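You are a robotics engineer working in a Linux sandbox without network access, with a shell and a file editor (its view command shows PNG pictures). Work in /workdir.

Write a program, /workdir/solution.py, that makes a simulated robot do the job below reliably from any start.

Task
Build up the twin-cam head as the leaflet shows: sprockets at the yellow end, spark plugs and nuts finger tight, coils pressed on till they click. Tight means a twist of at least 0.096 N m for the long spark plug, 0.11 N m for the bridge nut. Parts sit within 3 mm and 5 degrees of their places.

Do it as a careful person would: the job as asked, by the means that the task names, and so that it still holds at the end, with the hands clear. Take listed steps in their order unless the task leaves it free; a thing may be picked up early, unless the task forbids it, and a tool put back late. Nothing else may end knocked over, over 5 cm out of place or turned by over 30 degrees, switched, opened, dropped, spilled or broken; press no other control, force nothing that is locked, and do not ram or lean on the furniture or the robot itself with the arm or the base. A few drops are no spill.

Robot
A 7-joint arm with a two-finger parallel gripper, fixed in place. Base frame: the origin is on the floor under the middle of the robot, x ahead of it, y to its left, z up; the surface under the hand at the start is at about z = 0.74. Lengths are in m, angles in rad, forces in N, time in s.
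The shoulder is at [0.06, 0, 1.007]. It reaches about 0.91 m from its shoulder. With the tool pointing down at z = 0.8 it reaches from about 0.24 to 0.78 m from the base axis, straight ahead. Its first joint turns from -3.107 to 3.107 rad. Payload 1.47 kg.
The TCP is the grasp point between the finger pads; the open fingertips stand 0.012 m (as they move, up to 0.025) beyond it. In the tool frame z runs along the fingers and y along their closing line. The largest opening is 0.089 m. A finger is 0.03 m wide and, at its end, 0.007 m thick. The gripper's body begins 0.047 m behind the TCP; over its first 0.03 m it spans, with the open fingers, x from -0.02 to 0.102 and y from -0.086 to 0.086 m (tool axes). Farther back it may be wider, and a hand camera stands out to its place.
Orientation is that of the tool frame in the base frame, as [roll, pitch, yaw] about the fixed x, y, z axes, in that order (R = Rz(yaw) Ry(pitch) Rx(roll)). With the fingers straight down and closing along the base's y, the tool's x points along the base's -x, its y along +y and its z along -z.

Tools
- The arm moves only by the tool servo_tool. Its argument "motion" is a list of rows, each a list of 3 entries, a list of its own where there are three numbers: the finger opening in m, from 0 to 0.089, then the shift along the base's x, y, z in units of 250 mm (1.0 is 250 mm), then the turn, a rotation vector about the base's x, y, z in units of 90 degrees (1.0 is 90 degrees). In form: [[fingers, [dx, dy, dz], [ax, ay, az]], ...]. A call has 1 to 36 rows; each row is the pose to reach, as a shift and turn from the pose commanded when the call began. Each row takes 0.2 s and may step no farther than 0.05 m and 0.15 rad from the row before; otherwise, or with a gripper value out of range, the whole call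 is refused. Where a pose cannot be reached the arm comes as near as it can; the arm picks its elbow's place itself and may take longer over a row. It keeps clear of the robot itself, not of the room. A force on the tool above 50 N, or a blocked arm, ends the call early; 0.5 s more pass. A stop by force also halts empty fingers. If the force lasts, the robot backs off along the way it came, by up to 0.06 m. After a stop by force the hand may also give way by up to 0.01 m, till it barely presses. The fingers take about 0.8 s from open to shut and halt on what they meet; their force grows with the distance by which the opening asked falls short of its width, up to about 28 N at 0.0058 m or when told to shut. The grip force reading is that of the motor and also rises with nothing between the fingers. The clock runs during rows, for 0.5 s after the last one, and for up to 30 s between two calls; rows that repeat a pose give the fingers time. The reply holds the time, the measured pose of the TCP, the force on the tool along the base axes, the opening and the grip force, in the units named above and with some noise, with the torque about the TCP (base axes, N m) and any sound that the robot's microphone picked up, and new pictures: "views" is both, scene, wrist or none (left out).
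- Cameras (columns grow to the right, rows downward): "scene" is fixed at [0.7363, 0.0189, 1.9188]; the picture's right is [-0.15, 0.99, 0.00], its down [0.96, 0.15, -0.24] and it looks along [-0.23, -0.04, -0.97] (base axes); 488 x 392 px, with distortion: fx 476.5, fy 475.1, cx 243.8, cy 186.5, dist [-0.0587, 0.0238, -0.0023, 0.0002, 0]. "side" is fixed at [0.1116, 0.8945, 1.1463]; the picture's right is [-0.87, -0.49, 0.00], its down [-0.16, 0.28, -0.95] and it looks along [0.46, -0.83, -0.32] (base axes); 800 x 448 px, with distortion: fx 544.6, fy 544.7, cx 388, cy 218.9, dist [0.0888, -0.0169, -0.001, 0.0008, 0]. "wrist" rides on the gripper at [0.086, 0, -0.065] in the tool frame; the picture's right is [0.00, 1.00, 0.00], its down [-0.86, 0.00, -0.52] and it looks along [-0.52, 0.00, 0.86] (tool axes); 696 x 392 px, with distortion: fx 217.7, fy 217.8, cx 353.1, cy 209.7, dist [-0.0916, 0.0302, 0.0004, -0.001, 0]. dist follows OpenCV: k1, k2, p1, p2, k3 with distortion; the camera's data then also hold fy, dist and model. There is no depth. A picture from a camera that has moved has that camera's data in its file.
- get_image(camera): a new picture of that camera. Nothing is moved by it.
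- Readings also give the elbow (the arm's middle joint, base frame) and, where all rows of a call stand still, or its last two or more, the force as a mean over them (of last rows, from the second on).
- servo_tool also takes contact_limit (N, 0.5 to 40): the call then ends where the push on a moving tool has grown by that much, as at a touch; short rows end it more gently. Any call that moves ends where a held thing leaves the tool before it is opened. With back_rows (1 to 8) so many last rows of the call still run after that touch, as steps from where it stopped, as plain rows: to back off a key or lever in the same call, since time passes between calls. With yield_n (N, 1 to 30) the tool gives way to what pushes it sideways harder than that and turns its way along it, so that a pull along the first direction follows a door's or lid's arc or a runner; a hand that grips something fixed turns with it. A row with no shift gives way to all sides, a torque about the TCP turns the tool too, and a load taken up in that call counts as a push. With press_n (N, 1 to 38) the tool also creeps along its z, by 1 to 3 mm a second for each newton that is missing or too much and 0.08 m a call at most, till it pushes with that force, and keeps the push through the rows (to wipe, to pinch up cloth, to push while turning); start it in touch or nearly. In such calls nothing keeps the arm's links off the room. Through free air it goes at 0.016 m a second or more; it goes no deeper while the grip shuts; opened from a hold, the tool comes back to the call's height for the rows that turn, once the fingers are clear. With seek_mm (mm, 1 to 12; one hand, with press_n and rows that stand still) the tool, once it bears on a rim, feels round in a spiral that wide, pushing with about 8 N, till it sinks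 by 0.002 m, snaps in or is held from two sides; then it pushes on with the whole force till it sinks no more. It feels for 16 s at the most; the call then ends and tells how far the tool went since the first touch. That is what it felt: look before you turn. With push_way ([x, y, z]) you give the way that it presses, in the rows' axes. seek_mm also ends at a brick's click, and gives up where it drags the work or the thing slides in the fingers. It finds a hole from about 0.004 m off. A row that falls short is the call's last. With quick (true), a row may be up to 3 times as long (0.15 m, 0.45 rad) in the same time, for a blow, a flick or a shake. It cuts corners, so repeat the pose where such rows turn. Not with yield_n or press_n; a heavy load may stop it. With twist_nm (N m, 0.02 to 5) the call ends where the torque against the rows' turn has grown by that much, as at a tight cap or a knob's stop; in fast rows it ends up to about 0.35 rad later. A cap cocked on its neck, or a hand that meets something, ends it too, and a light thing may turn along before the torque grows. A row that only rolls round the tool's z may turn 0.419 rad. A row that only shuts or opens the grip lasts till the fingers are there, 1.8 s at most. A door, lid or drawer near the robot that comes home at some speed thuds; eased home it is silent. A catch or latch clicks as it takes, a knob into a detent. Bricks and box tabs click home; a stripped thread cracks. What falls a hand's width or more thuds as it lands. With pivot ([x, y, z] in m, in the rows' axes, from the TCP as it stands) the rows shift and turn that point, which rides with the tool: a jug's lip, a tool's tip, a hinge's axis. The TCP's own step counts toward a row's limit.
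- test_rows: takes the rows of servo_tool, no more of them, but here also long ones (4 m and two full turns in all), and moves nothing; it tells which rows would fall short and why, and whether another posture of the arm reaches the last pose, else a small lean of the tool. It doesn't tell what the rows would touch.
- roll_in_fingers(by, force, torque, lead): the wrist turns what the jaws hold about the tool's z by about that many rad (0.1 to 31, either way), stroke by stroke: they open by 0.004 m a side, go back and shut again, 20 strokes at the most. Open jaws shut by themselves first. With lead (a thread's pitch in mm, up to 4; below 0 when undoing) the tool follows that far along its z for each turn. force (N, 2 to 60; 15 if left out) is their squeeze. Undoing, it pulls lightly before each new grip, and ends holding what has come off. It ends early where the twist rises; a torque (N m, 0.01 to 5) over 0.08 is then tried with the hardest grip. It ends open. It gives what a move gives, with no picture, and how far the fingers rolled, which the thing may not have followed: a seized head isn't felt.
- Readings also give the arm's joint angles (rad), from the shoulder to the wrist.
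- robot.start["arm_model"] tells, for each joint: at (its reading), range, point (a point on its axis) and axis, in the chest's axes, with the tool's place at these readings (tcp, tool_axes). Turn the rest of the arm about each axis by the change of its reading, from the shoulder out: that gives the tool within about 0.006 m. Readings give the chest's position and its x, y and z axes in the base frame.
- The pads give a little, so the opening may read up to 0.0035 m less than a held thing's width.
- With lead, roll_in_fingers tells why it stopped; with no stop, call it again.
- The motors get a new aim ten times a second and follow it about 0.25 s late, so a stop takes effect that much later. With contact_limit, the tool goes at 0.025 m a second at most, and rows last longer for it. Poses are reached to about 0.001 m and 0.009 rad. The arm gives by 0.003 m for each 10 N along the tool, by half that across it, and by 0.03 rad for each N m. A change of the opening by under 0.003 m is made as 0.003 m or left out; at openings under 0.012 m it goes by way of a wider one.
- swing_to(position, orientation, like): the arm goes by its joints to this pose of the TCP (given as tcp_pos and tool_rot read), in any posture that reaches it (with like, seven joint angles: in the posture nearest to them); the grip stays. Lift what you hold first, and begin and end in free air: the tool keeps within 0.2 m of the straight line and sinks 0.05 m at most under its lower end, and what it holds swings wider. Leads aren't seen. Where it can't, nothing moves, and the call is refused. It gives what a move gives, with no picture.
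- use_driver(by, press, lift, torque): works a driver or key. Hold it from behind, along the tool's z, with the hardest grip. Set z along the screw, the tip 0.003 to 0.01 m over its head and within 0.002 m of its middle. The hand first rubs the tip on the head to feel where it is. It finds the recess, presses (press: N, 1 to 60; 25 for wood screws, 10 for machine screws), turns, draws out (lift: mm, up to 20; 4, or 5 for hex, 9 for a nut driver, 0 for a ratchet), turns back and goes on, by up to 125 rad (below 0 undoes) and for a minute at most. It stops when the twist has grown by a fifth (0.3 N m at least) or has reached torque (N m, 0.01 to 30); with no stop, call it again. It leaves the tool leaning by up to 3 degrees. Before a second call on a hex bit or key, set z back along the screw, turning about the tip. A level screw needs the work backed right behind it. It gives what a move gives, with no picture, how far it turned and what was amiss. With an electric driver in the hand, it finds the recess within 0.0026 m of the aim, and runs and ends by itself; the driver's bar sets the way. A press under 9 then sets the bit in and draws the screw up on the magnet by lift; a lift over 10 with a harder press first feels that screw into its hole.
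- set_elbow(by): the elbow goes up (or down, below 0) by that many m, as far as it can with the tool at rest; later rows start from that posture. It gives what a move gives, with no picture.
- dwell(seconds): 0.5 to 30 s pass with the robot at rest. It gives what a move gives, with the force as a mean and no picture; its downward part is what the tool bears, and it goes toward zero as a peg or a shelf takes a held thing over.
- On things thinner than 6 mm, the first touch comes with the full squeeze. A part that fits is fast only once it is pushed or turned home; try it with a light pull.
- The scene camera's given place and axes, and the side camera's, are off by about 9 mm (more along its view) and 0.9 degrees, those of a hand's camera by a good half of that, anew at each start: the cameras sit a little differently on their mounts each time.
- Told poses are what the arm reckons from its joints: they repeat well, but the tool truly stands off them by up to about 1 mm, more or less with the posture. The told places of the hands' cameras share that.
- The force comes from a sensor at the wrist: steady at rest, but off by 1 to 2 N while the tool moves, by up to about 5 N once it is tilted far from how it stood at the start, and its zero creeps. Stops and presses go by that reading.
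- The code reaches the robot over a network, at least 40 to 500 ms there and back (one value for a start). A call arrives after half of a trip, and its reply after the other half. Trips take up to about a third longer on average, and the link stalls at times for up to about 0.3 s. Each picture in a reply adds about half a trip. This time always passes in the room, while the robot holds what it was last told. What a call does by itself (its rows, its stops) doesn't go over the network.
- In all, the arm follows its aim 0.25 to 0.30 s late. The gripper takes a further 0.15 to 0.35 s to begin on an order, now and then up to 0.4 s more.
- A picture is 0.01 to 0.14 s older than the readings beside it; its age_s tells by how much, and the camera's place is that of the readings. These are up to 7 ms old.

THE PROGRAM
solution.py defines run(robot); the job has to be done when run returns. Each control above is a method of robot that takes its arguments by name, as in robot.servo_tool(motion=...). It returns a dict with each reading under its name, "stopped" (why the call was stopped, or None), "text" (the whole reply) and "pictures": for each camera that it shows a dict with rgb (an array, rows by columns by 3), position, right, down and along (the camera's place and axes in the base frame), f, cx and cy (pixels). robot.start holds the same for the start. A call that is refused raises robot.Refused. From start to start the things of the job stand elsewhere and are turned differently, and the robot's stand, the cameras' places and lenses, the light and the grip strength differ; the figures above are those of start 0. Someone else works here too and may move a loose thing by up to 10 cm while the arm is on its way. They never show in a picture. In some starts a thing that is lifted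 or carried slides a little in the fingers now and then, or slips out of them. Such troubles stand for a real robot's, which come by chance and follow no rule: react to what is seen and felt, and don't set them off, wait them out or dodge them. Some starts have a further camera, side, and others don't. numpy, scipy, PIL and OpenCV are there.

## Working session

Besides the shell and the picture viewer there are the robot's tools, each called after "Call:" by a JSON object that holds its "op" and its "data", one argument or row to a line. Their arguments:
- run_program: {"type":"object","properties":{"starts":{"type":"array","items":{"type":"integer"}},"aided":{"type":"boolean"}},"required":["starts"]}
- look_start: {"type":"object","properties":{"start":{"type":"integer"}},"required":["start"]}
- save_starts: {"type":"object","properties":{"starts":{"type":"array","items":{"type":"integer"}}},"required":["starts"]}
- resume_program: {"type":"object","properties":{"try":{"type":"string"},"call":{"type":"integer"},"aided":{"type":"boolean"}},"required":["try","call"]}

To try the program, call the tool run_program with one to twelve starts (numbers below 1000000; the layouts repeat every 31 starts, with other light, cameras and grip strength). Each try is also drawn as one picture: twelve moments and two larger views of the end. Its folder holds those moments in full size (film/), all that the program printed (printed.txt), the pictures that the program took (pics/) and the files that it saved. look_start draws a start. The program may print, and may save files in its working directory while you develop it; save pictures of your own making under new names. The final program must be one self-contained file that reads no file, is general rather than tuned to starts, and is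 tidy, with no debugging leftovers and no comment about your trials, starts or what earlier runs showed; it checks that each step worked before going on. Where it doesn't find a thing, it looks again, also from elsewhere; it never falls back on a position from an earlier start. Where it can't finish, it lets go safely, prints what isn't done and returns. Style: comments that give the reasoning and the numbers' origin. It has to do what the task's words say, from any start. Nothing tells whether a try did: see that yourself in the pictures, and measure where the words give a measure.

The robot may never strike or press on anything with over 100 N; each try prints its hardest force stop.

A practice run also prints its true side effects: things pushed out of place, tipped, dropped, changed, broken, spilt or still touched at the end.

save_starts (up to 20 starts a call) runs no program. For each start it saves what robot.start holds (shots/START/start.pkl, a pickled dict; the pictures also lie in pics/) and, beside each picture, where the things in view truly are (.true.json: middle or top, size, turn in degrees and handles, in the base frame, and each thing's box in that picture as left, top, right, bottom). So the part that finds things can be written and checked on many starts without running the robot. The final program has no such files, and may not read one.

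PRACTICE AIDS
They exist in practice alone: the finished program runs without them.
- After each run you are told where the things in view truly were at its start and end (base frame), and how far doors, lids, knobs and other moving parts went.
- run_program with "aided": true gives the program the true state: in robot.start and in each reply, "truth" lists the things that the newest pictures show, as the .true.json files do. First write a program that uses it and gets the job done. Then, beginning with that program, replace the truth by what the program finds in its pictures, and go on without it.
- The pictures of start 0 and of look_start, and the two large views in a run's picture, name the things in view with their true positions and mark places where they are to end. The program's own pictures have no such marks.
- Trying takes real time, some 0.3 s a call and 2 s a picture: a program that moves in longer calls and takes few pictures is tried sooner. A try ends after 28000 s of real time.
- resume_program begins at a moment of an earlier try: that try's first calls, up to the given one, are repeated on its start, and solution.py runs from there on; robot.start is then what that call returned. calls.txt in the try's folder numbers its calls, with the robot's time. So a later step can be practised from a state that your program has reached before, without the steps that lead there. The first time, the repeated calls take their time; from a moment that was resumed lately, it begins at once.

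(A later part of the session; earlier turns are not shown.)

Call:
{"op": "run_program", "data": {
  "starts": [39,41,45,48,50,62,63,64],
  "aided": true
}}

```text
start 39: the program ran to its end; ended at 2189 s after 925 calls; force stops 0; side effects: none; picture: runs/031_start39/film.png
truly, at the start (base frame, m): bucket tappet middle [0.332, 0.285, 0.753], turned 82.0 degrees; bucket tappet middle [0.799, 0.258, 0.753], turned -15.0 degrees; bucket tappet middle [0.682, 0.492, 0.753], turned -171.0 degrees; bucket tappet middle [0.443, 0.434, 0.753], turned -88.0 degrees; bucket tappet middle [0.439, 0.383, 0.753], turned 35.0 degrees; bucket tappet middle [0.372, 0.036, 0.753], turned -78.0 degrees; bucket tappet middle [0.719, 0.125, 0.753], turned -126.0 degrees; bucket tappet middle [0.404, 0.129, 0.753], turned -68.0 degrees; inlet camshaft middle [0.599, -0.338, 0.783], turned -90.0 degrees; exhaust camshaft middle [0.794, -0.384, 0.768], turned -49.0 degrees; cam bridge middle [0.441, 0.215, 0.752], turned -89.0 degrees; cam bridge middle [0.469, 0.293, 0.752], turned -92.0 degrees; long spark plug middle [0.396, -0.156, 0.788], turned -76.0 degrees; long spark plug middle [0.41, -0.214, 0.788], turned -76.0 degrees; pencil coil middle [0.389, -0.302, 0.762], turned 140.0 degrees; pencil coil middle [0.509, -0.494, 0.754], turned 161.0 degrees
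truly, at the end (base frame, m): bucket tappet middle [0.615, -0.022, 0.819], turned 37.0 degrees; bucket tappet middle [0.525, -0.058, 0.819], turned 41.0 degrees; bucket tappet middle [0.615, -0.059, 0.819], turned 69.0 degrees; bucket tappet middle [0.615, 0.058, 0.819], turned -58.0 degrees; bucket tappet middle [0.525, 0.058, 0.819], turned -85.0 degrees; bucket tappet middle [0.525, 0.022, 0.819], turned -79.0 degrees; bucket tappet middle [0.615, 0.022, 0.819], turned 174.0 degrees; bucket tappet middle [0.525, -0.022, 0.819], turned -83.0 degrees; inlet camshaft middle [0.525, -0.018, 0.847], turned -90.0 degrees; exhaust camshaft middle [0.615, -0.01, 0.847], turned -90.0 degrees; cam bridge middle [0.571, 0.091, 0.86], turned -90.0 degrees; cam bridge middle [0.569, -0.092, 0.86], turned -90.0 degrees; long spark plug middle [0.57, 0.04, 0.848], turned -41.0 degrees; long spark plug middle [0.57, -0.04, 0.848], turned -40.0 degrees; pencil coil middle [0.563, 0.04, 0.894], turned -91.0 degrees; pencil coil middle [0.563, -0.04, 0.894], turned -90.0 degrees
The head is built up.

start 41: the program ran to its end; ended at 2623 s after 1141 calls; force stops 0; side effects: none; picture: runs/031_start41/film.png
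truly, at the start (base frame, m): bucket tappet middle [0.748, 0.182, 0.753], turned -52.0 degrees; bucket tappet middle [0.853, 0.079, 0.753], turned 153.0 degrees; bucket tappet middle [0.572, 0.322, 0.753], turned 107.0 degrees; bucket tappet middle [0.491, -0.012, 0.753], turned 164.0 degrees; bucket tappet middle [0.518, 0.304, 0.753], turned 159.0 degrees; bucket tappet middle [0.461, 0.338, 0.753], turned -84.0 degrees; bucket tappet middle [0.702, -0.121, 0.753], turned -97.0 degrees; bucket tappet middle [0.446, 0.174, 0.753], turned -160.0 degrees; inlet camshaft middle [0.6, -0.452, 0.783], turned -92.0 degrees; exhaust camshaft middle [0.69, -0.447, 0.783], turned -92.0 degrees; cam bridge middle [0.416, -0.083, 0.752], turned 3.0 degrees; cam bridge middle [0.473, 0.05, 0.752], turned -85.0 degrees; long spark plug middle [0.438, -0.365, 0.788], turned -105.0 degrees; long spark plug middle [0.423, -0.423, 0.788], turned -105.0 degrees; pencil coil middle [0.458, -0.519, 0.759], turned -15.0 degrees; pencil coil middle [0.395, -0.622, 0.76], turned -105.0 degrees
truly, at the end (base frame, m): bucket tappet middle [0.525, -0.258, 0.819], turned -171.0 degrees; bucket tappet middle [0.615, -0.142, 0.819], turned -135.0 degrees; bucket tappet middle [0.525, -0.142, 0.819], turned -7.0 degrees; bucket tappet middle [0.525, -0.178, 0.819], turned 149.0 degrees; bucket tappet middle [0.615, -0.222, 0.819], turned 129.0 degrees; bucket tappet middle [0.615, -0.258, 0.819], turned 23.0 degrees; bucket tappet middle [0.615, -0.179, 0.819], turned -128.0 degrees; bucket tappet middle [0.525, -0.222, 0.819], turned 125.0 degrees; inlet camshaft middle [0.525, -0.218, 0.847], turned -90.0 degrees; exhaust camshaft middle [0.615, -0.21, 0.847], turned -90.0 degrees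; cam bridge middle [0.57, -0.108, 0.86], turned 90.0 degrees; cam bridge middle [0.569, -0.292, 0.86], turned -90.0 degrees; long spark plug middle [0.57, -0.16, 0.848], turned -67.0 degrees; long spark plug middle [0.57, -0.24, 0.848], turned -84.0 degrees; pencil coil middle [0.563, -0.16, 0.894], turned -90.0 degrees; pencil coil middle [0.563, -0.24, 0.894], turned -90.0 degrees
tappet: the tappet is not where it was expected
tappet: it slipped out of the fingers
tappet: the fingers touched something beside the tappet
tappet: it slipped out of the fingers
nut: the nut stops 3 mm from its seat
nut: it slipped out of the fingers
The head is built up.

start 45: the program ran to its end; ended at 2349 s after 1010 calls; force stops 0; side effects: none; picture: runs/031_start45/film.png
truly, at the start (base frame, m): bucket tappet middle [0.479, 0.173, 0.753], turned -58.0 degrees; bucket tappet middle [0.484, 0.368, 0.753], turned -34.0 degrees; bucket tappet middle [0.734, 0.081, 0.753], turned -7.0 degrees; bucket tappet middle [0.746, 0.168, 0.753], turned -169.0 degrees; bucket tappet middle [0.771, 0.298, 0.753], turned -169.0 degrees; bucket tappet middle [0.536, 0.424, 0.753], turned -88.0 degrees; bucket tappet middle [0.405, 0.194, 0.753], turned -160.0 degrees; bucket tappet middle [0.744, -0.001, 0.753], turned -16.0 degrees; inlet camshaft middle [0.62, -0.263, 0.783], turned -90.0 degrees; exhaust camshaft middle [0.822, -0.369, 0.764], turned 103.0 degrees; cam bridge middle [0.485, 0.273, 0.752], turned 98.0 degrees; cam bridge middle [0.453, -0.009, 0.752], turned 146.0 degrees; long spark plug middle [0.521, -0.152, 0.788], turned -109.0 degrees; long spark plug middle [0.502, -0.209, 0.788], turned -109.0 degrees; pencil coil middle [0.417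, -0.221, 0.754], turned -59.0 degrees; pencil coil middle [0.5, -0.298, 0.764], turned -26.0 degrees
truly, at the end (base frame, m): bucket tappet middle [0.575, 0.072, 0.819], turned -75.0 degrees; bucket tappet middle [0.665, 0.028, 0.819], turned -79.0 degrees; bucket tappet middle [0.665, -0.008, 0.819], turned -83.0 degrees; bucket tappet middle [0.665, 0.072, 0.819], turned 129.0 degrees; bucket tappet middle [0.575, -0.008, 0.819], turned 71.0 degrees; bucket tappet middle [0.575, 0.108, 0.819], turned 152.0 degrees; bucket tappet middle [0.575, 0.028, 0.819], turned 170.0 degrees; inlet camshaft middle [0.575, 0.032, 0.847], turned -90.0 degrees; exhaust camshaft middle [0.665, 0.041, 0.847], turned -90.0 degrees; cam bridge middle [0.62, 0.142, 0.86], turned 90.0 degrees; cam bridge middle [0.62, -0.042, 0.86], turned 90.0 degrees; long spark plug middle [0.62, 0.09, 0.848], turned -75.0 degrees; long spark plug middle [0.62, 0.01, 0.848], turned -72.0 degrees; pencil coil middle [0.614, 0.09, 0.894], turned -90.0 degrees; pencil coil middle [0.613, 0.01, 0.894], turned -90.0 degrees; bridge nut middle [0.551, -0.042, 0.876], turned 81.0 degrees
tappet: the tappet is not where it was expected
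The head is built up.

start 48: the program ran to its end; ended at 2713 s after 1224 calls; force stops 0; side effects: none; picture: runs/031_start48/film.png
truly, at the start (base frame, m): bucket tappet middle [0.749, 0.115, 0.753], turned 94.0 degrees; bucket tappet middle [0.458, 0.33, 0.753], turned -58.0 degrees; bucket tappet middle [0.742, -0.003, 0.753], turned 41.0 degrees; bucket tappet middle [0.373, 0.295, 0.753], turned -92.0 degrees; bucket tappet middle [0.395, 0.083, 0.753], turned 14.0 degrees; bucket tappet middle [0.509, 0.125, 0.753], turned 143.0 degrees; bucket tappet middle [0.464, 0.385, 0.753], turned -114.0 degrees; bucket tappet middle [0.566, 0.406, 0.753], turned 166.0 degrees; inlet camshaft middle [0.582, -0.412, 0.783], turned -87.0 degrees; exhaust camshaft middle [0.81, -0.403, 0.764], turned -72.0 degrees; cam bridge middle [0.415, -0.05, 0.752], turned 146.0 degrees; cam bridge middle [0.465, 0.229, 0.752], turned -91.0 degrees; long spark plug middle [0.441, -0.235, 0.788], turned -92.0 degrees; long spark plug middle [0.439, -0.295, 0.788], turned -92.0 degrees; pencil coil middle [0.459, -0.428, 0.76], turned 113.0 degrees; pencil coil middle [0.469, -0.481, 0.754], turned 32.0 degrees
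truly, at the end (base frame, m): bucket tappet middle [0.615, -0.108, 0.819], turned -146.0 degrees; bucket tappet middle [0.615, -0.072, 0.819], turned -103.0 degrees; bucket tappet middle [0.615, -0.028, 0.819], turned 84.0 degrees; bucket tappet middle [0.525, 0.008, 0.819], turned 147.0 degrees; bucket tappet middle [0.525, -0.072, 0.819], turned -1.0 degrees; bucket tappet middle [0.525, -0.028, 0.819], turned 112.0 degrees; bucket tappet middle [0.525, -0.108, 0.819], turned -85.0 degrees; bucket tappet middle [0.615, 0.008, 0.819], turned -163.0 degrees; inlet camshaft middle [0.525, -0.068, 0.847], turned -90.0 degrees; exhaust camshaft middle [0.615, -0.06, 0.847], turned -90.0 degrees; cam bridge middle [0.57, 0.041, 0.86], turned -90.0 degrees; cam bridge middle [0.57, -0.142, 0.86], turned -90.0 degrees; long spark plug middle [0.57, -0.01, 0.848], turned -56.0 degrees; long spark plug middle [0.57, -0.09, 0.848], turned -55.0 degrees; pencil coil middle [0.563, -0.01, 0.894], turned -90.0 degrees; pencil coil middle [0.564, -0.09, 0.894], turned -90.0 degrees
tappet: it slipped out of the fingers
tappet: the arm fell short
tappet: the arm fell short
tappet: the arm fell short
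tappet: the fingers touched something beside the tappet
tappet: the arm fell short
exhaust camshaft: there is no way to take the exhaust camshaft
exhaust camshaft: it slipped out of the fingers
bridge: it slipped out of the fingers
nut: it slipped out of the fingers
The head is built up.

start 50: the program ran to its end; ended at 2247 s after 934 calls; force stops 0; side effects: none; picture: runs/031_start50/film.png
truly, at the start (base frame, m): bucket tappet middle [0.701, 0.064, 0.753], turned -159.0 degrees; bucket tappet middle [0.861, 0.281, 0.753], turned 140.0 degrees; bucket tappet middle [0.443, 0.282, 0.753], turned 70.0 degrees; bucket tappet middle [0.534, 0.441, 0.753], turned 152.0 degrees; bucket tappet middle [0.739, 0.139, 0.753], turned 102.0 degrees; bucket tappet middle [0.825, 0.19, 0.753], turned 47.0 degrees; bucket tappet middle [0.542, 0.341, 0.753], turned 5.0 degrees; bucket tappet middle [0.691, -0.044, 0.753], turned 104.0 degrees; inlet camshaft middle [0.585, -0.392, 0.783], turned -96.0 degrees; exhaust camshaft middle [0.675, -0.393, 0.783], turned -96.0 degrees; cam bridge middle [0.442, -0.081, 0.752], turned 6.0 degrees; cam bridge middle [0.471, 0.177, 0.752], turned 62.0 degrees; long spark plug middle [0.473, -0.266, 0.788], turned -96.0 degrees; long spark plug middle [0.466, -0.326, 0.788], turned -96.0 degrees; pencil coil middle [0.495, -0.433, 0.762], turned -49.0 degrees; pencil coil middle [0.501, -0.504, 0.761], turned -6.0 degrees
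truly, at the end (base frame, m): bucket tappet middle [0.525, -0.028, 0.819], turned 152.0 degrees; bucket tappet middle [0.525, -0.108, 0.819], turned 174.0 degrees; bucket tappet middle [0.525, -0.072, 0.819], turned 39.0 degrees; bucket tappet middle [0.525, 0.008, 0.819], turned 32.0 degrees; bucket tappet middle [0.615, -0.028, 0.819], turned 100.0 degrees; bucket tappet middle [0.615, 0.008, 0.819], turned 88.0 degrees; bucket tappet middle [0.615, -0.072, 0.819], turned -42.0 degrees; inlet camshaft middle [0.525, -0.068, 0.847], turned -90.0 degrees; exhaust camshaft middle [0.615, -0.06, 0.847], turned -90.0 degrees; cam bridge middle [0.57, -0.142, 0.86], turned 90.0 degrees; cam bridge middle [0.57, 0.042, 0.86], turned 90.0 degrees; long spark plug middle [0.57, -0.01, 0.848], turned -60.0 degrees; long spark plug middle [0.57, -0.09, 0.848], turned -59.0 degrees; pencil coil middle [0.564, -0.09, 0.894], turned -90.0 degrees; pencil coil middle [0.564, -0.01, 0.894], turned -90.0 degrees; bridge nut middle [0.639, -0.142, 0.876], turned 46.0 degrees
tappet: the tappet is not where it was expected
The head is built up.

start 62: the program ran to its end; ended at 2173 s after 919 calls; force stops 0; side effects: none; picture: runs/031_start62/film.png
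truly, at the start (base frame, m): bucket tappet middle [0.533, 0.255, 0.753], turned 155.0 degrees; bucket tappet middle [0.596, 0.421, 0.753], turned -119.0 degrees; bucket tappet middle [0.74, 0.245, 0.753], turned -10.0 degrees; bucket tappet middle [0.521, 0.437, 0.753], turned -101.0 degrees; bucket tappet middle [0.749, 0.332, 0.753], turned 41.0 degrees; bucket tappet middle [0.398, -0.013, 0.753], turned -34.0 degrees; bucket tappet middle [0.724, 0.45, 0.753], turned 107.0 degrees; bucket tappet middle [0.696, -0.037, 0.753], turned 117.0 degrees; inlet camshaft middle [0.614, -0.33, 0.783], turned -90.0 degrees; exhaust camshaft middle [0.704, -0.321, 0.783], turned -90.0 degrees; cam bridge middle [0.437, 0.123, 0.752], turned -106.0 degrees; cam bridge middle [0.476, 0.196, 0.752], turned 80.0 degrees; long spark plug middle [0.461, -0.213, 0.788], turned -101.0 degrees; long spark plug middle [0.45, -0.272, 0.788], turned -101.0 degrees; pencil coil middle [0.362, -0.318, 0.76], turned -170.0 degrees; pencil coil middle [0.418, -0.45, 0.762], turned -63.0 degrees
truly, at the end (base frame, m): bucket tappet middle [0.525, -0.073, 0.819], turned 125.0 degrees; bucket tappet middle [0.615, -0.072, 0.819], turned -165.0 degrees; bucket tappet middle [0.615, 0.007, 0.819], turned 34.0 degrees; bucket tappet middle [0.525, 0.008, 0.819], turned 143.0 degrees; bucket tappet middle [0.525, -0.108, 0.819], turned 86.0 degrees; bucket tappet middle [0.525, -0.028, 0.819], turned -35.0 degrees; bucket tappet middle [0.615, -0.109, 0.819], turned -62.0 degrees; bucket tappet middle [0.615, -0.028, 0.819], turned 115.0 degrees; inlet camshaft middle [0.525, -0.068, 0.847], turned -90.0 degrees; exhaust camshaft middle [0.615, -0.06, 0.847], turned -90.0 degrees;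 cam bridge middle [0.57, 0.042, 0.86], turned -90.0 degrees; cam bridge middle [0.57, -0.143, 0.86], turned 90.0 degrees; long spark plug middle [0.57, -0.01, 0.848], turned -65.0 degrees; long spark plug middle [0.57, -0.09, 0.848], turned -81.0 degrees; pencil coil middle [0.564, -0.09, 0.894], turned -90.0 degrees; pencil coil middle [0.564, -0.01, 0.894], turned -90.0 degrees
tappet: it slipped out of the fingers
The head is built up.

start 63: the program ran to its end; ended at 2091 s after 906 calls; force stops 0; side effects: none; picture: runs/031_start63/film.png
truly, at the start (base frame, m): bucket tappet middle [0.371, 0.338, 0.753], turned -77.0 degrees; bucket tappet middle [0.709, 0.154, 0.753], turned -45.0 degrees; bucket tappet middle [0.698, 0.011, 0.753], turned -105.0 degrees; bucket tappet middle [0.467, 0.156, 0.753], turned -4.0 degrees; bucket tappet middle [0.329, 0.176, 0.753], turned -127.0 degrees; bucket tappet middle [0.717, 0.424, 0.753], turned 92.0 degrees; bucket tappet middle [0.347, 0.425, 0.753], turned -121.0 degrees; bucket tappet middle [0.633, 0.48, 0.753], turned 103.0 degrees; inlet camshaft middle [0.503, -0.357, 0.783], turned -89.0 degrees; exhaust camshaft middle [0.676, -0.405, 0.768], turned 140.0 degrees; cam bridge middle [0.388, 0.045, 0.752], turned -168.0 degrees; cam bridge middle [0.434, 0.265, 0.752], turned -83.0 degrees; long spark plug middle [0.376, -0.191, 0.788], turned -86.0 degrees; long spark plug middle [0.379, -0.251, 0.788], turned -86.0 degrees; pencil coil middle [0.377, -0.318, 0.799], turned -86.0 degrees; pencil coil middle [0.325, -0.395, 0.754], turned 58.0 degrees
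truly, at the end (base frame, m): bucket tappet middle [0.475, 0.058, 0.819], turned 162.0 degrees; bucket tappet middle [0.565, -0.022, 0.819], turned -76.0 degrees; bucket tappet middle [0.565, 0.022, 0.819], turned -150.0 degrees; bucket tappet middle [0.475, 0.022, 0.819], turned -110.0 degrees; bucket tappet middle [0.475, -0.022, 0.819], turned -157.0 degrees; bucket tappet middle [0.475, -0.058, 0.819], turned 161.0 degrees; bucket tappet middle [0.565, 0.057, 0.819], turned -106.0 degrees; bucket tappet middle [0.565, -0.059, 0.819], turned -13.0 degrees; inlet camshaft middle [0.475, -0.019, 0.847], turned -90.0 degrees; exhaust camshaft middle [0.565, -0.01, 0.847], turned -90.0 degrees; cam bridge middle [0.519, -0.093, 0.86], turned 90.0 degrees; cam bridge middle [0.52, 0.092, 0.86], turned -90.0 degrees; long spark plug middle [0.52, 0.04, 0.848], turned -52.0 degrees; long spark plug middle [0.52, -0.04, 0.848], turned -36.0 degrees; pencil coil middle [0.513, 0.04, 0.894], turned -90.0 degrees; pencil coil middle [0.513, -0.04, 0.894], turned -90.0 degrees
tappet: the tappet is not where it was expected
The head is built up.

start 64: the program ran to its end; ended at 2270 s after 914 calls; force stops 1, the hardest at 50 N; side effects: none; picture: runs/031_start64/film.png
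truly, at the start (base frame, m): bucket tappet middle [0.714, 0.366, 0.753], turned 33.0 degrees; bucket tappet middle [0.541, 0.501, 0.753], turned -22.0 degrees; bucket tappet middle [0.691, 0.082, 0.753], turned -155.0 degrees; bucket tappet middle [0.669, 0.438, 0.753], turned -163.0 degrees; bucket tappet middle [0.699, 0.499, 0.753], turned 127.0 degrees; bucket tappet middle [0.425, 0.249, 0.753], turned -115.0 degrees; bucket tappet middle [0.684, 0.288, 0.753], turned 5.0 degrees; bucket tappet middle [0.513, 0.371, 0.753], turned 71.0 degrees; inlet camshaft middle [0.52, -0.263, 0.783], turned -90.0 degrees; exhaust camshaft middle [0.61, -0.255, 0.783], turned -90.0 degrees; cam bridge middle [0.361, 0.504, 0.752], turned -22.0 degrees; cam bridge middle [0.422, 0.205, 0.752], turned 90.0 degrees; long spark plug middle [0.395, -0.15, 0.788], turned -90.0 degrees; long spark plug middle [0.395, -0.21, 0.788], turned -90.0 degrees; pencil coil middle [0.315, -0.255, 0.754], turned -124.0 degrees; pencil coil middle [0.316, -0.318, 0.754], turned 151.0 degrees
truly, at the end (base frame, m): bucket tappet middle [0.565, 0.108, 0.819], turned 82.0 degrees; bucket tappet middle [0.565, 0.028, 0.819], turned -98.0 degrees; bucket tappet middle [0.475, 0.108, 0.819], turned -90.0 degrees; bucket tappet middle [0.475, -0.008, 0.819], turned -88.0 degrees; bucket tappet middle [0.565, -0.008, 0.819], turned 3.0 degrees; bucket tappet middle [0.475, 0.072, 0.819], turned -147.0 degrees; bucket tappet middle [0.565, 0.072, 0.819], turned -12.0 degrees; bucket tappet middle [0.475, 0.028, 0.819], turned 56.0 degrees; inlet camshaft middle [0.475, 0.031, 0.847], turned -90.0 degrees; exhaust camshaft middle [0.565, 0.04, 0.847], turned -90.0 degrees; cam bridge middle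 [0.521, -0.042, 0.86], turned -90.0 degrees; cam bridge middle [0.52, 0.142, 0.86], turned 90.0 degrees; long spark plug middle [0.52, 0.09, 0.848], turned -38.0 degrees; long spark plug middle [0.52, 0.01, 0.848], turned -53.0 degrees; pencil coil middle [0.513, 0.09, 0.894], turned -90.0 degrees; pencil coil middle [0.513, 0.01, 0.894], turned -90.0 degrees
The head is built up.
```

```bash
cd /workdir && cat fin.py | head -60; python3 fin.py 031_start39 031_start41 031_start45 031_start48 031_start50 031_start62 031_start63 031_start64; cat lg.sh; grep -n -i "force" runs/031_start64/calls.txt | head
```

```text
"""end state + troubles of runs"""
import sys,pickle,re,numpy as np
for run in sys.argv[1:]:
    L=pickle.load(open(f'/workdir/runs/{run}/log.pkl','rb')); t=L['views'][-1]['truth']
    txt=open(f'/workdir/runs/{run}/log.txt').read()
    print('==',run,'views',len(L['views']),'real',sum(map(int,re.findall(r' real (\d+)',txt))))
    if t: print('  tilts',[(x['name'][:6],x['tilt']) for x in t if x['tilt'] or 'shaft' in x['name']])
    print('  rolled',[float(x) for x in re.findall(r'   screw .*?\] ([\d.]+) \[',txt)])
    seen=[]
    for l in txt.split('\n'):
        if re.search('TROUBLE|CHANGED|REFUSED|out of reach|>> search|limit at|Traceback|crack',l):
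            l=re.sub(' +',' ',l)[:150]
            if l[:40] not in seen[-1:]: print('  ',l)
            seen.append(l[:40])
== 031_start39 views 195 real 3411
  tilts [('inlet ', 0), ('exhaus', 0)]
  rolled [25.02, 25.07, 37.6, 37.65, 44.13, 37.59]
    grip [157] kept 0.46 best 0.68 gap 0.0218 CHANGED [0.9 3.6 2. ] [-7.4 1.3 0. ]
== 031_start41 views 260 real 3565
  tilts [('inlet ', 0), ('exhaus', 0)]
  rolled [25.02, 24.98, 37.18, 38.09, 37.73, 37.15]
   !! TROUBLE take the tappet is not where it was expected 499
   >> search tappet TAPPET [0.5717 0.3218 0.7529] z[0. 0. 1.] x[1. 0. 0.] 499
   !! TROUBLE insert it slipped out of the fingers 544
   >> search tappet F_TAPPET [ 0.4647 -0.1233 0.8915] z[-0. 0. 1.] x[-0.37 -0.93 -0. ] 545
   !! TROUBLE take the fingers touched something beside the tappet 870
   !! TROUBLE put_down it slipped out of the fingers 991
   >> search tappet F_TAPPET [0.5109 0.2527 0.7757] z[0.56 0.66 0.5 ] x[ 0.76 -0.17 -0.63] 993
    grip [153] kept 0.25 best 0.72 gap 0.0182 CHANGED [-0.3 0.2 1.7] [-0. -5.2 -0. ]
   !! TROUBLE insert the nut stops 3 mm from its seat 1594
   !! TROUBLE insert it slipped out of the fingers 1979
   >> search nut F_NUT [ 0.6027 -0.0019 0.7899] z[-0. 0. 1.] x[ 0.37 -0.93 0. ] 1981
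   !! TROUBLE examine the nut is not where it was expected 2001
== 031_start45 views 231 real 3316
  tilts [('inlet ', 0), ('exhaus', 0)]
  rolled [26.2, 25.03, 37.99, 37.67, 37.74, 38.09]
   !! TROUBLE examine the tappet is not where it was expected 765
   >> search tappet TAPPET [ 0.8362 -0.4652 0.7538] z[0. 0. 1.] x[1. 0. 0.] 765
   !! TROUBLE examine the tappet is not where it was expected 797
    grip [207] kept 0.5 best 0.93 gap 0.0219 CHANGED [ 0.3 1.5 -1.2] [-3. 0.5 0. ]
== 031_start48 views 287 real 3774
  tilts [('inlet ', 0), ('exhaus', 0)]
  rolled [25.16, 24.65, 37.65, 38.04, 37.62, 37.72]
   !! TROUBLE insert it slipped out of the fingers 464
   >> search tappet F_TAPPET [ 0.7274 -0.0314 0.7945] z[ 0. -0. 1.] x[ 0.81 -0.58 -0. ] 466
    stop move 698 [0.7408, 0.0153, 0.8203] F [-0.1, 0.1, 0.0] g 0.0376 None ['out of reach, approached as far as the arm can: row 2 (row 2: the arm is st
   !! TROUBLE take the arm fell short 698
    stop move 731 [0.7416, 0.0136, 0.8241] F [-0.1, 0.5, 0.5] g 0.0376 None ['out of reach, approached as far as the arm can: row 1 (row 1: the arm is st
   !! TROUBLE take the arm fell short 731
    stop move 760 [0.7405, 0.0132, 0.8224] F [-0.3, 0.6, 0.6] g 0.0376 None ['out of reach, approached as far as the arm can: row 1 (row 1: the arm is st
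   !! TROUBLE take the arm fell short 760
   !! TROUBLE take the fingers touched something beside the tappet 789
    stop move 820 [0.7413, 0.0131, 0.8184] F [-0.1, 0.5, 0.5] g 0.0385 None ['out of reach, approached as far as the arm can: row 1 (row 1: the arm is st
   !! TROUBLE take the arm fell short 820
   !! TROUBLE bring there is no way to take the exhaust camshaft 1135
   !! TROUBLE insert it slipped out of the fingers 1226
   >> search exhaust camshaft F_EXHAUST [ 0.6923 -0.0817 0.9019] z[0.17 0.04 0.98] x[-0.09 -0.99 0.06] 1227
   !! TROUBLE take it slipped out of the fingers 1441
   >> search bridge F_BRIDGE [0.4667 0.2299 0.7669] z[ 0. -0. 1.] x[ 1. -0.02 -0. ] 1442
   !! TROUBLE insert it slipped out of the fingers 1675
   >> search nut F_NUT [0.5477 0.3198 0.7725] z[-0.01 0. 1. ] x[1. 0. 0.01] 1676
   !! TROUBLE examine the nut is not where it was expected 1702
== 031_start50 views 206 real 3101
  tilts [('inlet ', 0), ('exhaus', 0)]
  rolled [25.02, 25.03, 38.98, 37.64, 37.06, 38.3]
   !! TROUBLE take the tappet is not where it was expected 496
   >> search tappet TAPPET [0.5413 0.3402 0.7535] z[0. 0. 1.] x[1. 0. 0.] 497
    grip [182] kept 0.59 best 0.79 gap 0.0221 CHANGED [0.1 1.6 1.4] [-3.3 0.6 -0. ]
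== 031_start62 views 196 real 3314
  tilts [('inlet ', 0), ('exhaus', 0)]
  rolled [25.35, 25.0, 37.2, 37.58, 37.93, 40.99]
   !! TROUBLE insert it slipped out of the fingers 828
   >> search tappet F_TAPPET [ 0.6489 -0.0949 0.8766] z[-0. -0. 1.] x[-0.14 -0.99 -0.01] 829
== 031_start63 views 198 real 3017
  tilts [('inlet ', 0), ('exhaus', 0)]
  rolled [25.05, 24.98, 37.97, 37.62, 39.3, 37.86]
   !! TROUBLE examine the tappet is not where it was expected 590
   >> search tappet TAPPET [0.7146 0.4241 0.7534] z[0. 0. 1.] x[1. 0. 0.] 590
    grip [182] kept 0.69 best 0.91 gap 0.0219 CHANGED [-0.3 -1.4 0.5] [-3.1 0.5 -0. ]
== 031_start64 views 193 real 3188
  tilts [('inlet ', 0), ('exhaus', 0)]
  rolled [25.0, 25.0, 38.07, 37.6, 37.72, 38.97]
    stop stay 1992 [0.5215, 0.0898, 0.9649] F [-1.8, 1.5, -1.2] g 0.0 stopped in row 3: the force on the tool passed its limit at 50 N (the readings are 
#!/bin/bash
# lg.sh run from to
sed -n "${2:-1},${3:-\$}p" runs/$1/log.txt | sed -e 's/ q \[.*//' -e "s/stopped in row [0-9]*: the force on the tool changed.*/touch/" -e "s/'mean force: [^]]*]'//" -e 's/  */ /g' | grep -v "look [0-9]* sweep" | cut -c1-200
```

```bash
cd /workdir && cat dev.py; ls runs/031_start64 | head -20
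```

```text
"""development harness: logs views and fits"""
import sys,pickle,time,traceback,resource
sys.path.insert(0,'/workdir')
import numpy as np, core, cv2
from core import *
np.set_printoptions(precision=4,suppress=True,linewidth=170)
LOG=dict(views=[],fits=[]); F=None
def log(*a):
    print(*a,file=F,flush=True)
def caller():
    f=sys._getframe(2)
    while f.f_code.co_name in('look','move','g','look_at','<listcomp>','travel','look_round'): f=f.f_back
    return f.f_code.co_name
def kindname(kind):
    n=[n for n,v in vars(core).items() if v is kind]
    return n[0] if n else 'F_'+[n for n,v in vars(core).items() if v is kind.part][0]
def kind_of(name): return FALLEN[getattr(core,name[2:])] if name[:2]=='F_' else getattr(core,name)
def install(robot):
    global F
    F=open('log.txt','w')
    look0=Arm.view
    def look(self):
        v=look0(self); v.index=len(LOG['views']); p=dict(self.reply['pictures']['wrist']); p['rgb']=cv2.imencode('.png',p['rgb'])[1]
        LOG['views'].append(dict(pic=p,tool=v.tool,gap=v.gap,truth=self.reply.get('truth'),time=self.reply['time'],q=self.reply['joint angles'],who=caller(),error=self.eye.error.copy()))
        log('  look',v.index,caller(),round(self.reply['time']),v.tool[:3,3],'q',np.round(self.reply['joint angles'],2)); return v
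    Arm.view=look
    fit0=core.fit
    def fit(kind,T,views,loose=None,axes=None,obstacles=(),**k):
        k.update(loose=loose,axes=axes,obstacles=obstacles)
        T2,share=fit0(kind,T,views,**k); f=sys._getframe(1)
        while f.f_code.co_name in('matched','<genexpr>','<listcomp>','g'): f=f.f_back
        who=f.f_code.co_name
        LOG['fits'].append(dict(kind=kindname(kind),T0=T.copy(),T=T2.copy(),views=[v.index for v in views],share=share,who=who,k={a:b for a,b in k.items() if a!='carried'},error=views[0].eye.error.copy()))
        if who not in('take_stock','examine','check_grip') or who=='examine' and share>.4 and kind.part not in(INLET,EXHAUST): log('  fit',len(LOG['fits'])-1,who,kind.name,[v.index for v in views],T2[:3,3],'d',np.round((T2-T)[:3,3]*1000,1),np.round(spin(T,T2)/DEG,1),'share',round(share,2))
        return T2,share
    core.fit=fit
    note0=Arm.note
    def note(self,r):
        if r['stopped'] or 'out of reach' in r['text'] or 'heard' in r['text']:
            log('  stop',sys._getframe(3).f_code.co_name,round(r['time']),r['tcp_pos'],'F',r['wrist_force'],'g',r['finger_gap'],r['stopped'],extra(r))
        elif sys._getframe(3).f_code.co_name=='screw': log('   stroke',round(r['time']),r['tcp_pos'],'F',r['wrist_force'],'T',r['ft_torque'],'g',r['finger_gap'],'q7',r['joint angles'][6])
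        return note0(self,r)
    Arm.note=note
    sw=robot.swing_to
    def swing_to(**k):
        try: return sw(**k)
        except robot.Refused as e: log('  REFUSED',e,np.round(k['position'],3),np.round(k.get('like',0),2)); raise
    robot.swing_to=swing_to
def extra(o):
    return [l[:200] for l in o['text'].split('\n') if l.split(':')[0] not in ('time','tcp_pos','tool_rot','wrist_force','ft_torque','finger_gap','grasp_force','joint angles','elbow','chest position','chest axes',"joints allow a turn about the tool's z of") and not (o['stopped'] and o['stopped'] in l)]
def save():
    pics=[v['pic'].pop('rgb') for v in LOG['views']]
    for i in range(0,len(pics),50): pickle.dump(pics[i:i+50],open(f'views{i//50}.pkl','wb'))
    pickle.dump(LOG,open('log.pkl','wb'))
def load(run):
    L=pickle.load(open(f'/workdir/runs/{run}/log.pkl','rb')); eye=Eye(); eye.doubt=.004; eye.error=L['fits'][-1]['error']
    class Lazy(dict):
        def __missing__(s,i):
            d=L['views'][i]; p=dict(d['pic']); p['rgb']=cv2.imdecode(p['rgb'] if 'rgb' in p else pickle.load(open(f'/workdir/runs/{run}/views{i//50}.pkl','rb'))[i%50],1); p0=p; v=View(p,d['tool'],d['gap'],eye); v.index=i; v.truth=d['truth']; v.pic=p0; s[i]=v; return v
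    return L,Lazy(),eye
def offline(run,views=range(10)):
    L,V,eye=load(run)
    class FakeArm: pass
    a=FakeArm(); a.eye=eye; a.gap=.089; a.tool=V[0].tool; b=Builder(a)
    T=[f for f in L['fits'] if f['who']=='calibrate'][-1]['T']; b.table=T[2,3]-.08
    b.head=Thing(HEAD,b.yellow_end_first(T,[V[i] for i in range(10)]))
    if views: b.take_stock([V[i] for i in views])
    return b,L,V
def show(th): return f"{kindname(th.kind)} {np.round(th.pose[:3,3],4)} z{np.round(th.pose[:3,2],2)} x{np.round(th.pose[:3,0],2)}"+(f' seat {SEATS.index(th.seat)}' if th.seat else '')
def trace(cls,*names):
    for n in names:
        def wrapit(f,n=n):
            def g(self,*a,**k):
                t=time.time(); arm=getattr(self,'arm',self); lab=''
                if a and isinstance(a[0],Seat): lab=f'{SEATS.index(a[0])} {a[0].part.name}'
                if a and isinstance(a[0],Thing): lab=show(a[0])
                if n=='search': lab=a[0].name+' '+(show(a[1]) if len(a)>1 else '')
                if n=='put_down': lab=f'{np.round(a[0][:3,3],3)} z{np.round(a[0][:3,2],2)}'
                if n=='take': T=a[0].pose@a[1].tool; lab+=f' hand{np.round(T[:3,2],2)} twist {twist(T)/DEG:.0f} mounts {a[1].mounts}'
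                if n in('fill','take','free_hand','put_down','search','examine'): log('>>',n,lab,round(arm.reply['time']))
                if n=='check_grip': before=self.grip; nf=len(LOG['fits'])
                try: r=f(self,*a,**k)
                except (Trouble,Missing) as e:
                    if not getattr(e,'shown',0): log('!! TROUBLE',n,e,round(arm.reply['time'])); e.shown=1
                    raise
                except Exception: log(traceback.format_exc()); raise
                if n=='take_stock':
                    for th in self.things: log('   ',th.kind.name,th.pose[:3,3],round(heading(th.pose@inv(th.kind.stance))/DEG))
                if n=='check_grip' and len(LOG['fits'])>nf:
                    fs=LOG['fits'][nf:]; D=self.grip.tool@inv(before.tool)
                    log('   grip',fs[0]['views'],'kept',round(fs[0]['share'],2),'best',round(max(x['share'] for x in fs[1:]),2),'gap',arm.gap,'' if self.grip is before else f'CHANGED {np.round(D[:3,3]*1000,1)} {np.round(spin(pose(),D)/DEG,1)}')
                if n=='examine': log('   found',show(a[0]),round(a[0].share,2))
                if n=='calibrate': log('eye',arm.eye.error,'table',round(self.table,4),'head',self.head.pose[:3,3],round(heading(self.head.pose)/DEG,2))
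                if n in('shut','insert','screw','stay') and (n!='stay' or 'press_n' in k): log('  ',n,k or '',arm.tool[:3,3],'gap',arm.gap,'F',arm.reply['wrist_force'],'T',arm.reply['ft_torque'],round(a[0].rolled,2) if n=='screw' else '',extra(arm.reply))
                if n=='fill': log('   real',round(time.time()-t),'rss',resource.getrusage(0).ru_maxrss//1024); LOG.setdefault('states',[]).append([(kindname(t.kind),t.pose.copy(),t.seat and SEATS.index(t.seat)) for t in self.things])
                return r
            return g
        setattr(cls,n,wrapit(getattr(cls,n)))
def main(robot,job=None):
    install(robot); trace(Builder,'fill','bring','finish','take','free_hand','put_down','take_stock','calibrate','insert','screw','search','examine','check_grip'); trace(Arm,'shut','stay')
    try: (job or core.run)(robot)
    except Exception: log(traceback.format_exc()); raise
    finally: save()
calls.txt
film
film.png
log.pkl
log.txt
pics
printed.txt
solution.py
views0.pkl
views1.pkl
views2.pkl
views3.pkl
```

```bash
cd /workdir && n=$(grep -n "limit at 50" runs/031_start64/log.txt | cut -d: -f1); ./lg.sh 031_start64 $((n-14)) $((n+16)); grep "limit at 50" runs/031_start64/log.txt
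```

```text
 insert [0.533 0.0766 0.8932] gap 0.0345 F [-1.8, 1.2, -0.3] T [-0.15, -0.18, -0.03] []
 look 158 line_up 1936 [0.4592 0.1012 0.9765]
 look 159 line_up 1941 [0.4565 0.0892 0.9753]
 fit 275 line_up coil [158, 159] [0.52 0.0903 0.8945] d [-0.1 0.7 -0.9] [-0.2 0.6 -0. ] share 0.7
 fit 276 adopt coil [158, 159] [0.5199 0.0904 0.8942] d [-0.1 0.1 -0.2] [-0.1 -0. 1.2] share 0.74
 fit 277 adopt coil [158, 159] [0.5199 0.0904 0.8943] d [-0. 0.1 0. ] [0. 0. 0.1] share 0.74
 look 160 line_up 1971 [0.4586 0.1014 0.977 ]
 look 161 line_up 1976 [0.4568 0.0889 0.9748]
 fit 278 line_up coil [160, 161] [0.5203 0.0898 0.8955] d [ 0.6 0.8 -0.1] [-0.2 0.4 0. ] share 0.68
 fit 279 adopt coil [160, 161] [0.5205 0.0898 0.8948] d [ 0.2 -0. -0.7] [0.2 0. 2.1] share 0.73
 fit 280 adopt coil [160, 161] [0.5205 0.0898 0.8948] d [ 0. -0. -0.] [ 0. 0. -0.1] share 0.73
 stop feel 1987 [0.5199, 0.0889, 0.966] F [-2.0, 1.1, -0.5] g 0.0 touch
 stay {'press_n': 15} [0.5208 0.0893 0.9661] gap 0.0 F [-5.7, 0.5, 15.8] T [-0.22, 0.14, 0.0] []
 stay {'press_n': 23} [0.522 0.0896 0.9659] gap 0.0 F [-7.9, 0.3, 22.3] T [-0.26, 0.25, 0.01] []
 stop stay 1992 [0.5215, 0.0898, 0.9649] F [-1.8, 1.5, -1.2] g 0.0 stopped in row 3: the force on the tool passed its limit at 50 N (the readings are from after the stop); the commanded pose is now th
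 stay {'press_n': 31} [0.5215 0.0898 0.9649] gap 0.0 F [-1.8, 1.5, -1.2] T [-0.27, -0.29, 0.01] [, 'heard: snap', 'stops so far: 1, the hardest at 50 N']
 look 162 line_up 2002 [0.4588 0.1004 0.9767]
 look 163 line_up 2007 [0.4557 0.0901 0.9756]
 fit 281 line_up coil [162, 163] [0.5197 0.0897 0.8942] d [-0.9 -0.1 -0.6] [ 0. -0. -0.] share 0.68
 fit 282 adopt coil [162, 163] [0.5196 0.0897 0.8942] d [-0. 0. 0.1] [-0. -0. 0.2] share 0.68
 fit 283 adopt coil [162, 163] [0.5196 0.0897 0.8942] d [-0. 0. -0.] [-0. 0. 0.] share 0.69
 look 164 look_over 2015 [0.4343 0.0408 0.9607]
 fit 284 look_over head [164] [0.5193 0.0495 0.8208] d [-0.4 -0. -0. ] [0. 0. 0.3] share 0.72
 real 196 rss 400
>> fill 19 coil 2015
 look 165 locate 2022 [ 0.2887 -0.2909 0.8343]
 look 166 locate 2027 [ 0.2937 -0.3044 0.8329]
 look 167 locate 2032 [ 0.2737 -0.321 0.8279]
 fit 285 locate coil [165, 166, 167] [ 0.3124 -0.3234 0.7543] d [-0.8 0.5 -0.1] [-0.5 -1. -0.6] share 0.85
>> take COIL [ 0.3124 -0.3234 0.7543] z[ 0.87 -0.48 0.07] x[0.46 0.87 0.17] hand[ 0.06 -0.03 -1. ] twist -23 mounts False 2032
 look 168 take 2044 [ 0.3113 -0.3228 0.8376]
  stop stay 1992 [0.5215, 0.0898, 0.9649] F [-1.8, 1.5, -1.2] g 0.0 stopped in row 3: the force on the tool passed its limit at 50 N (the readings are from after the stop); the commanded pose is now the measured one ['mean force: [-8.57, -0.23, 25.37]', 'heard: snap', 'stops so far: 1, the hardest at 50 N']
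```

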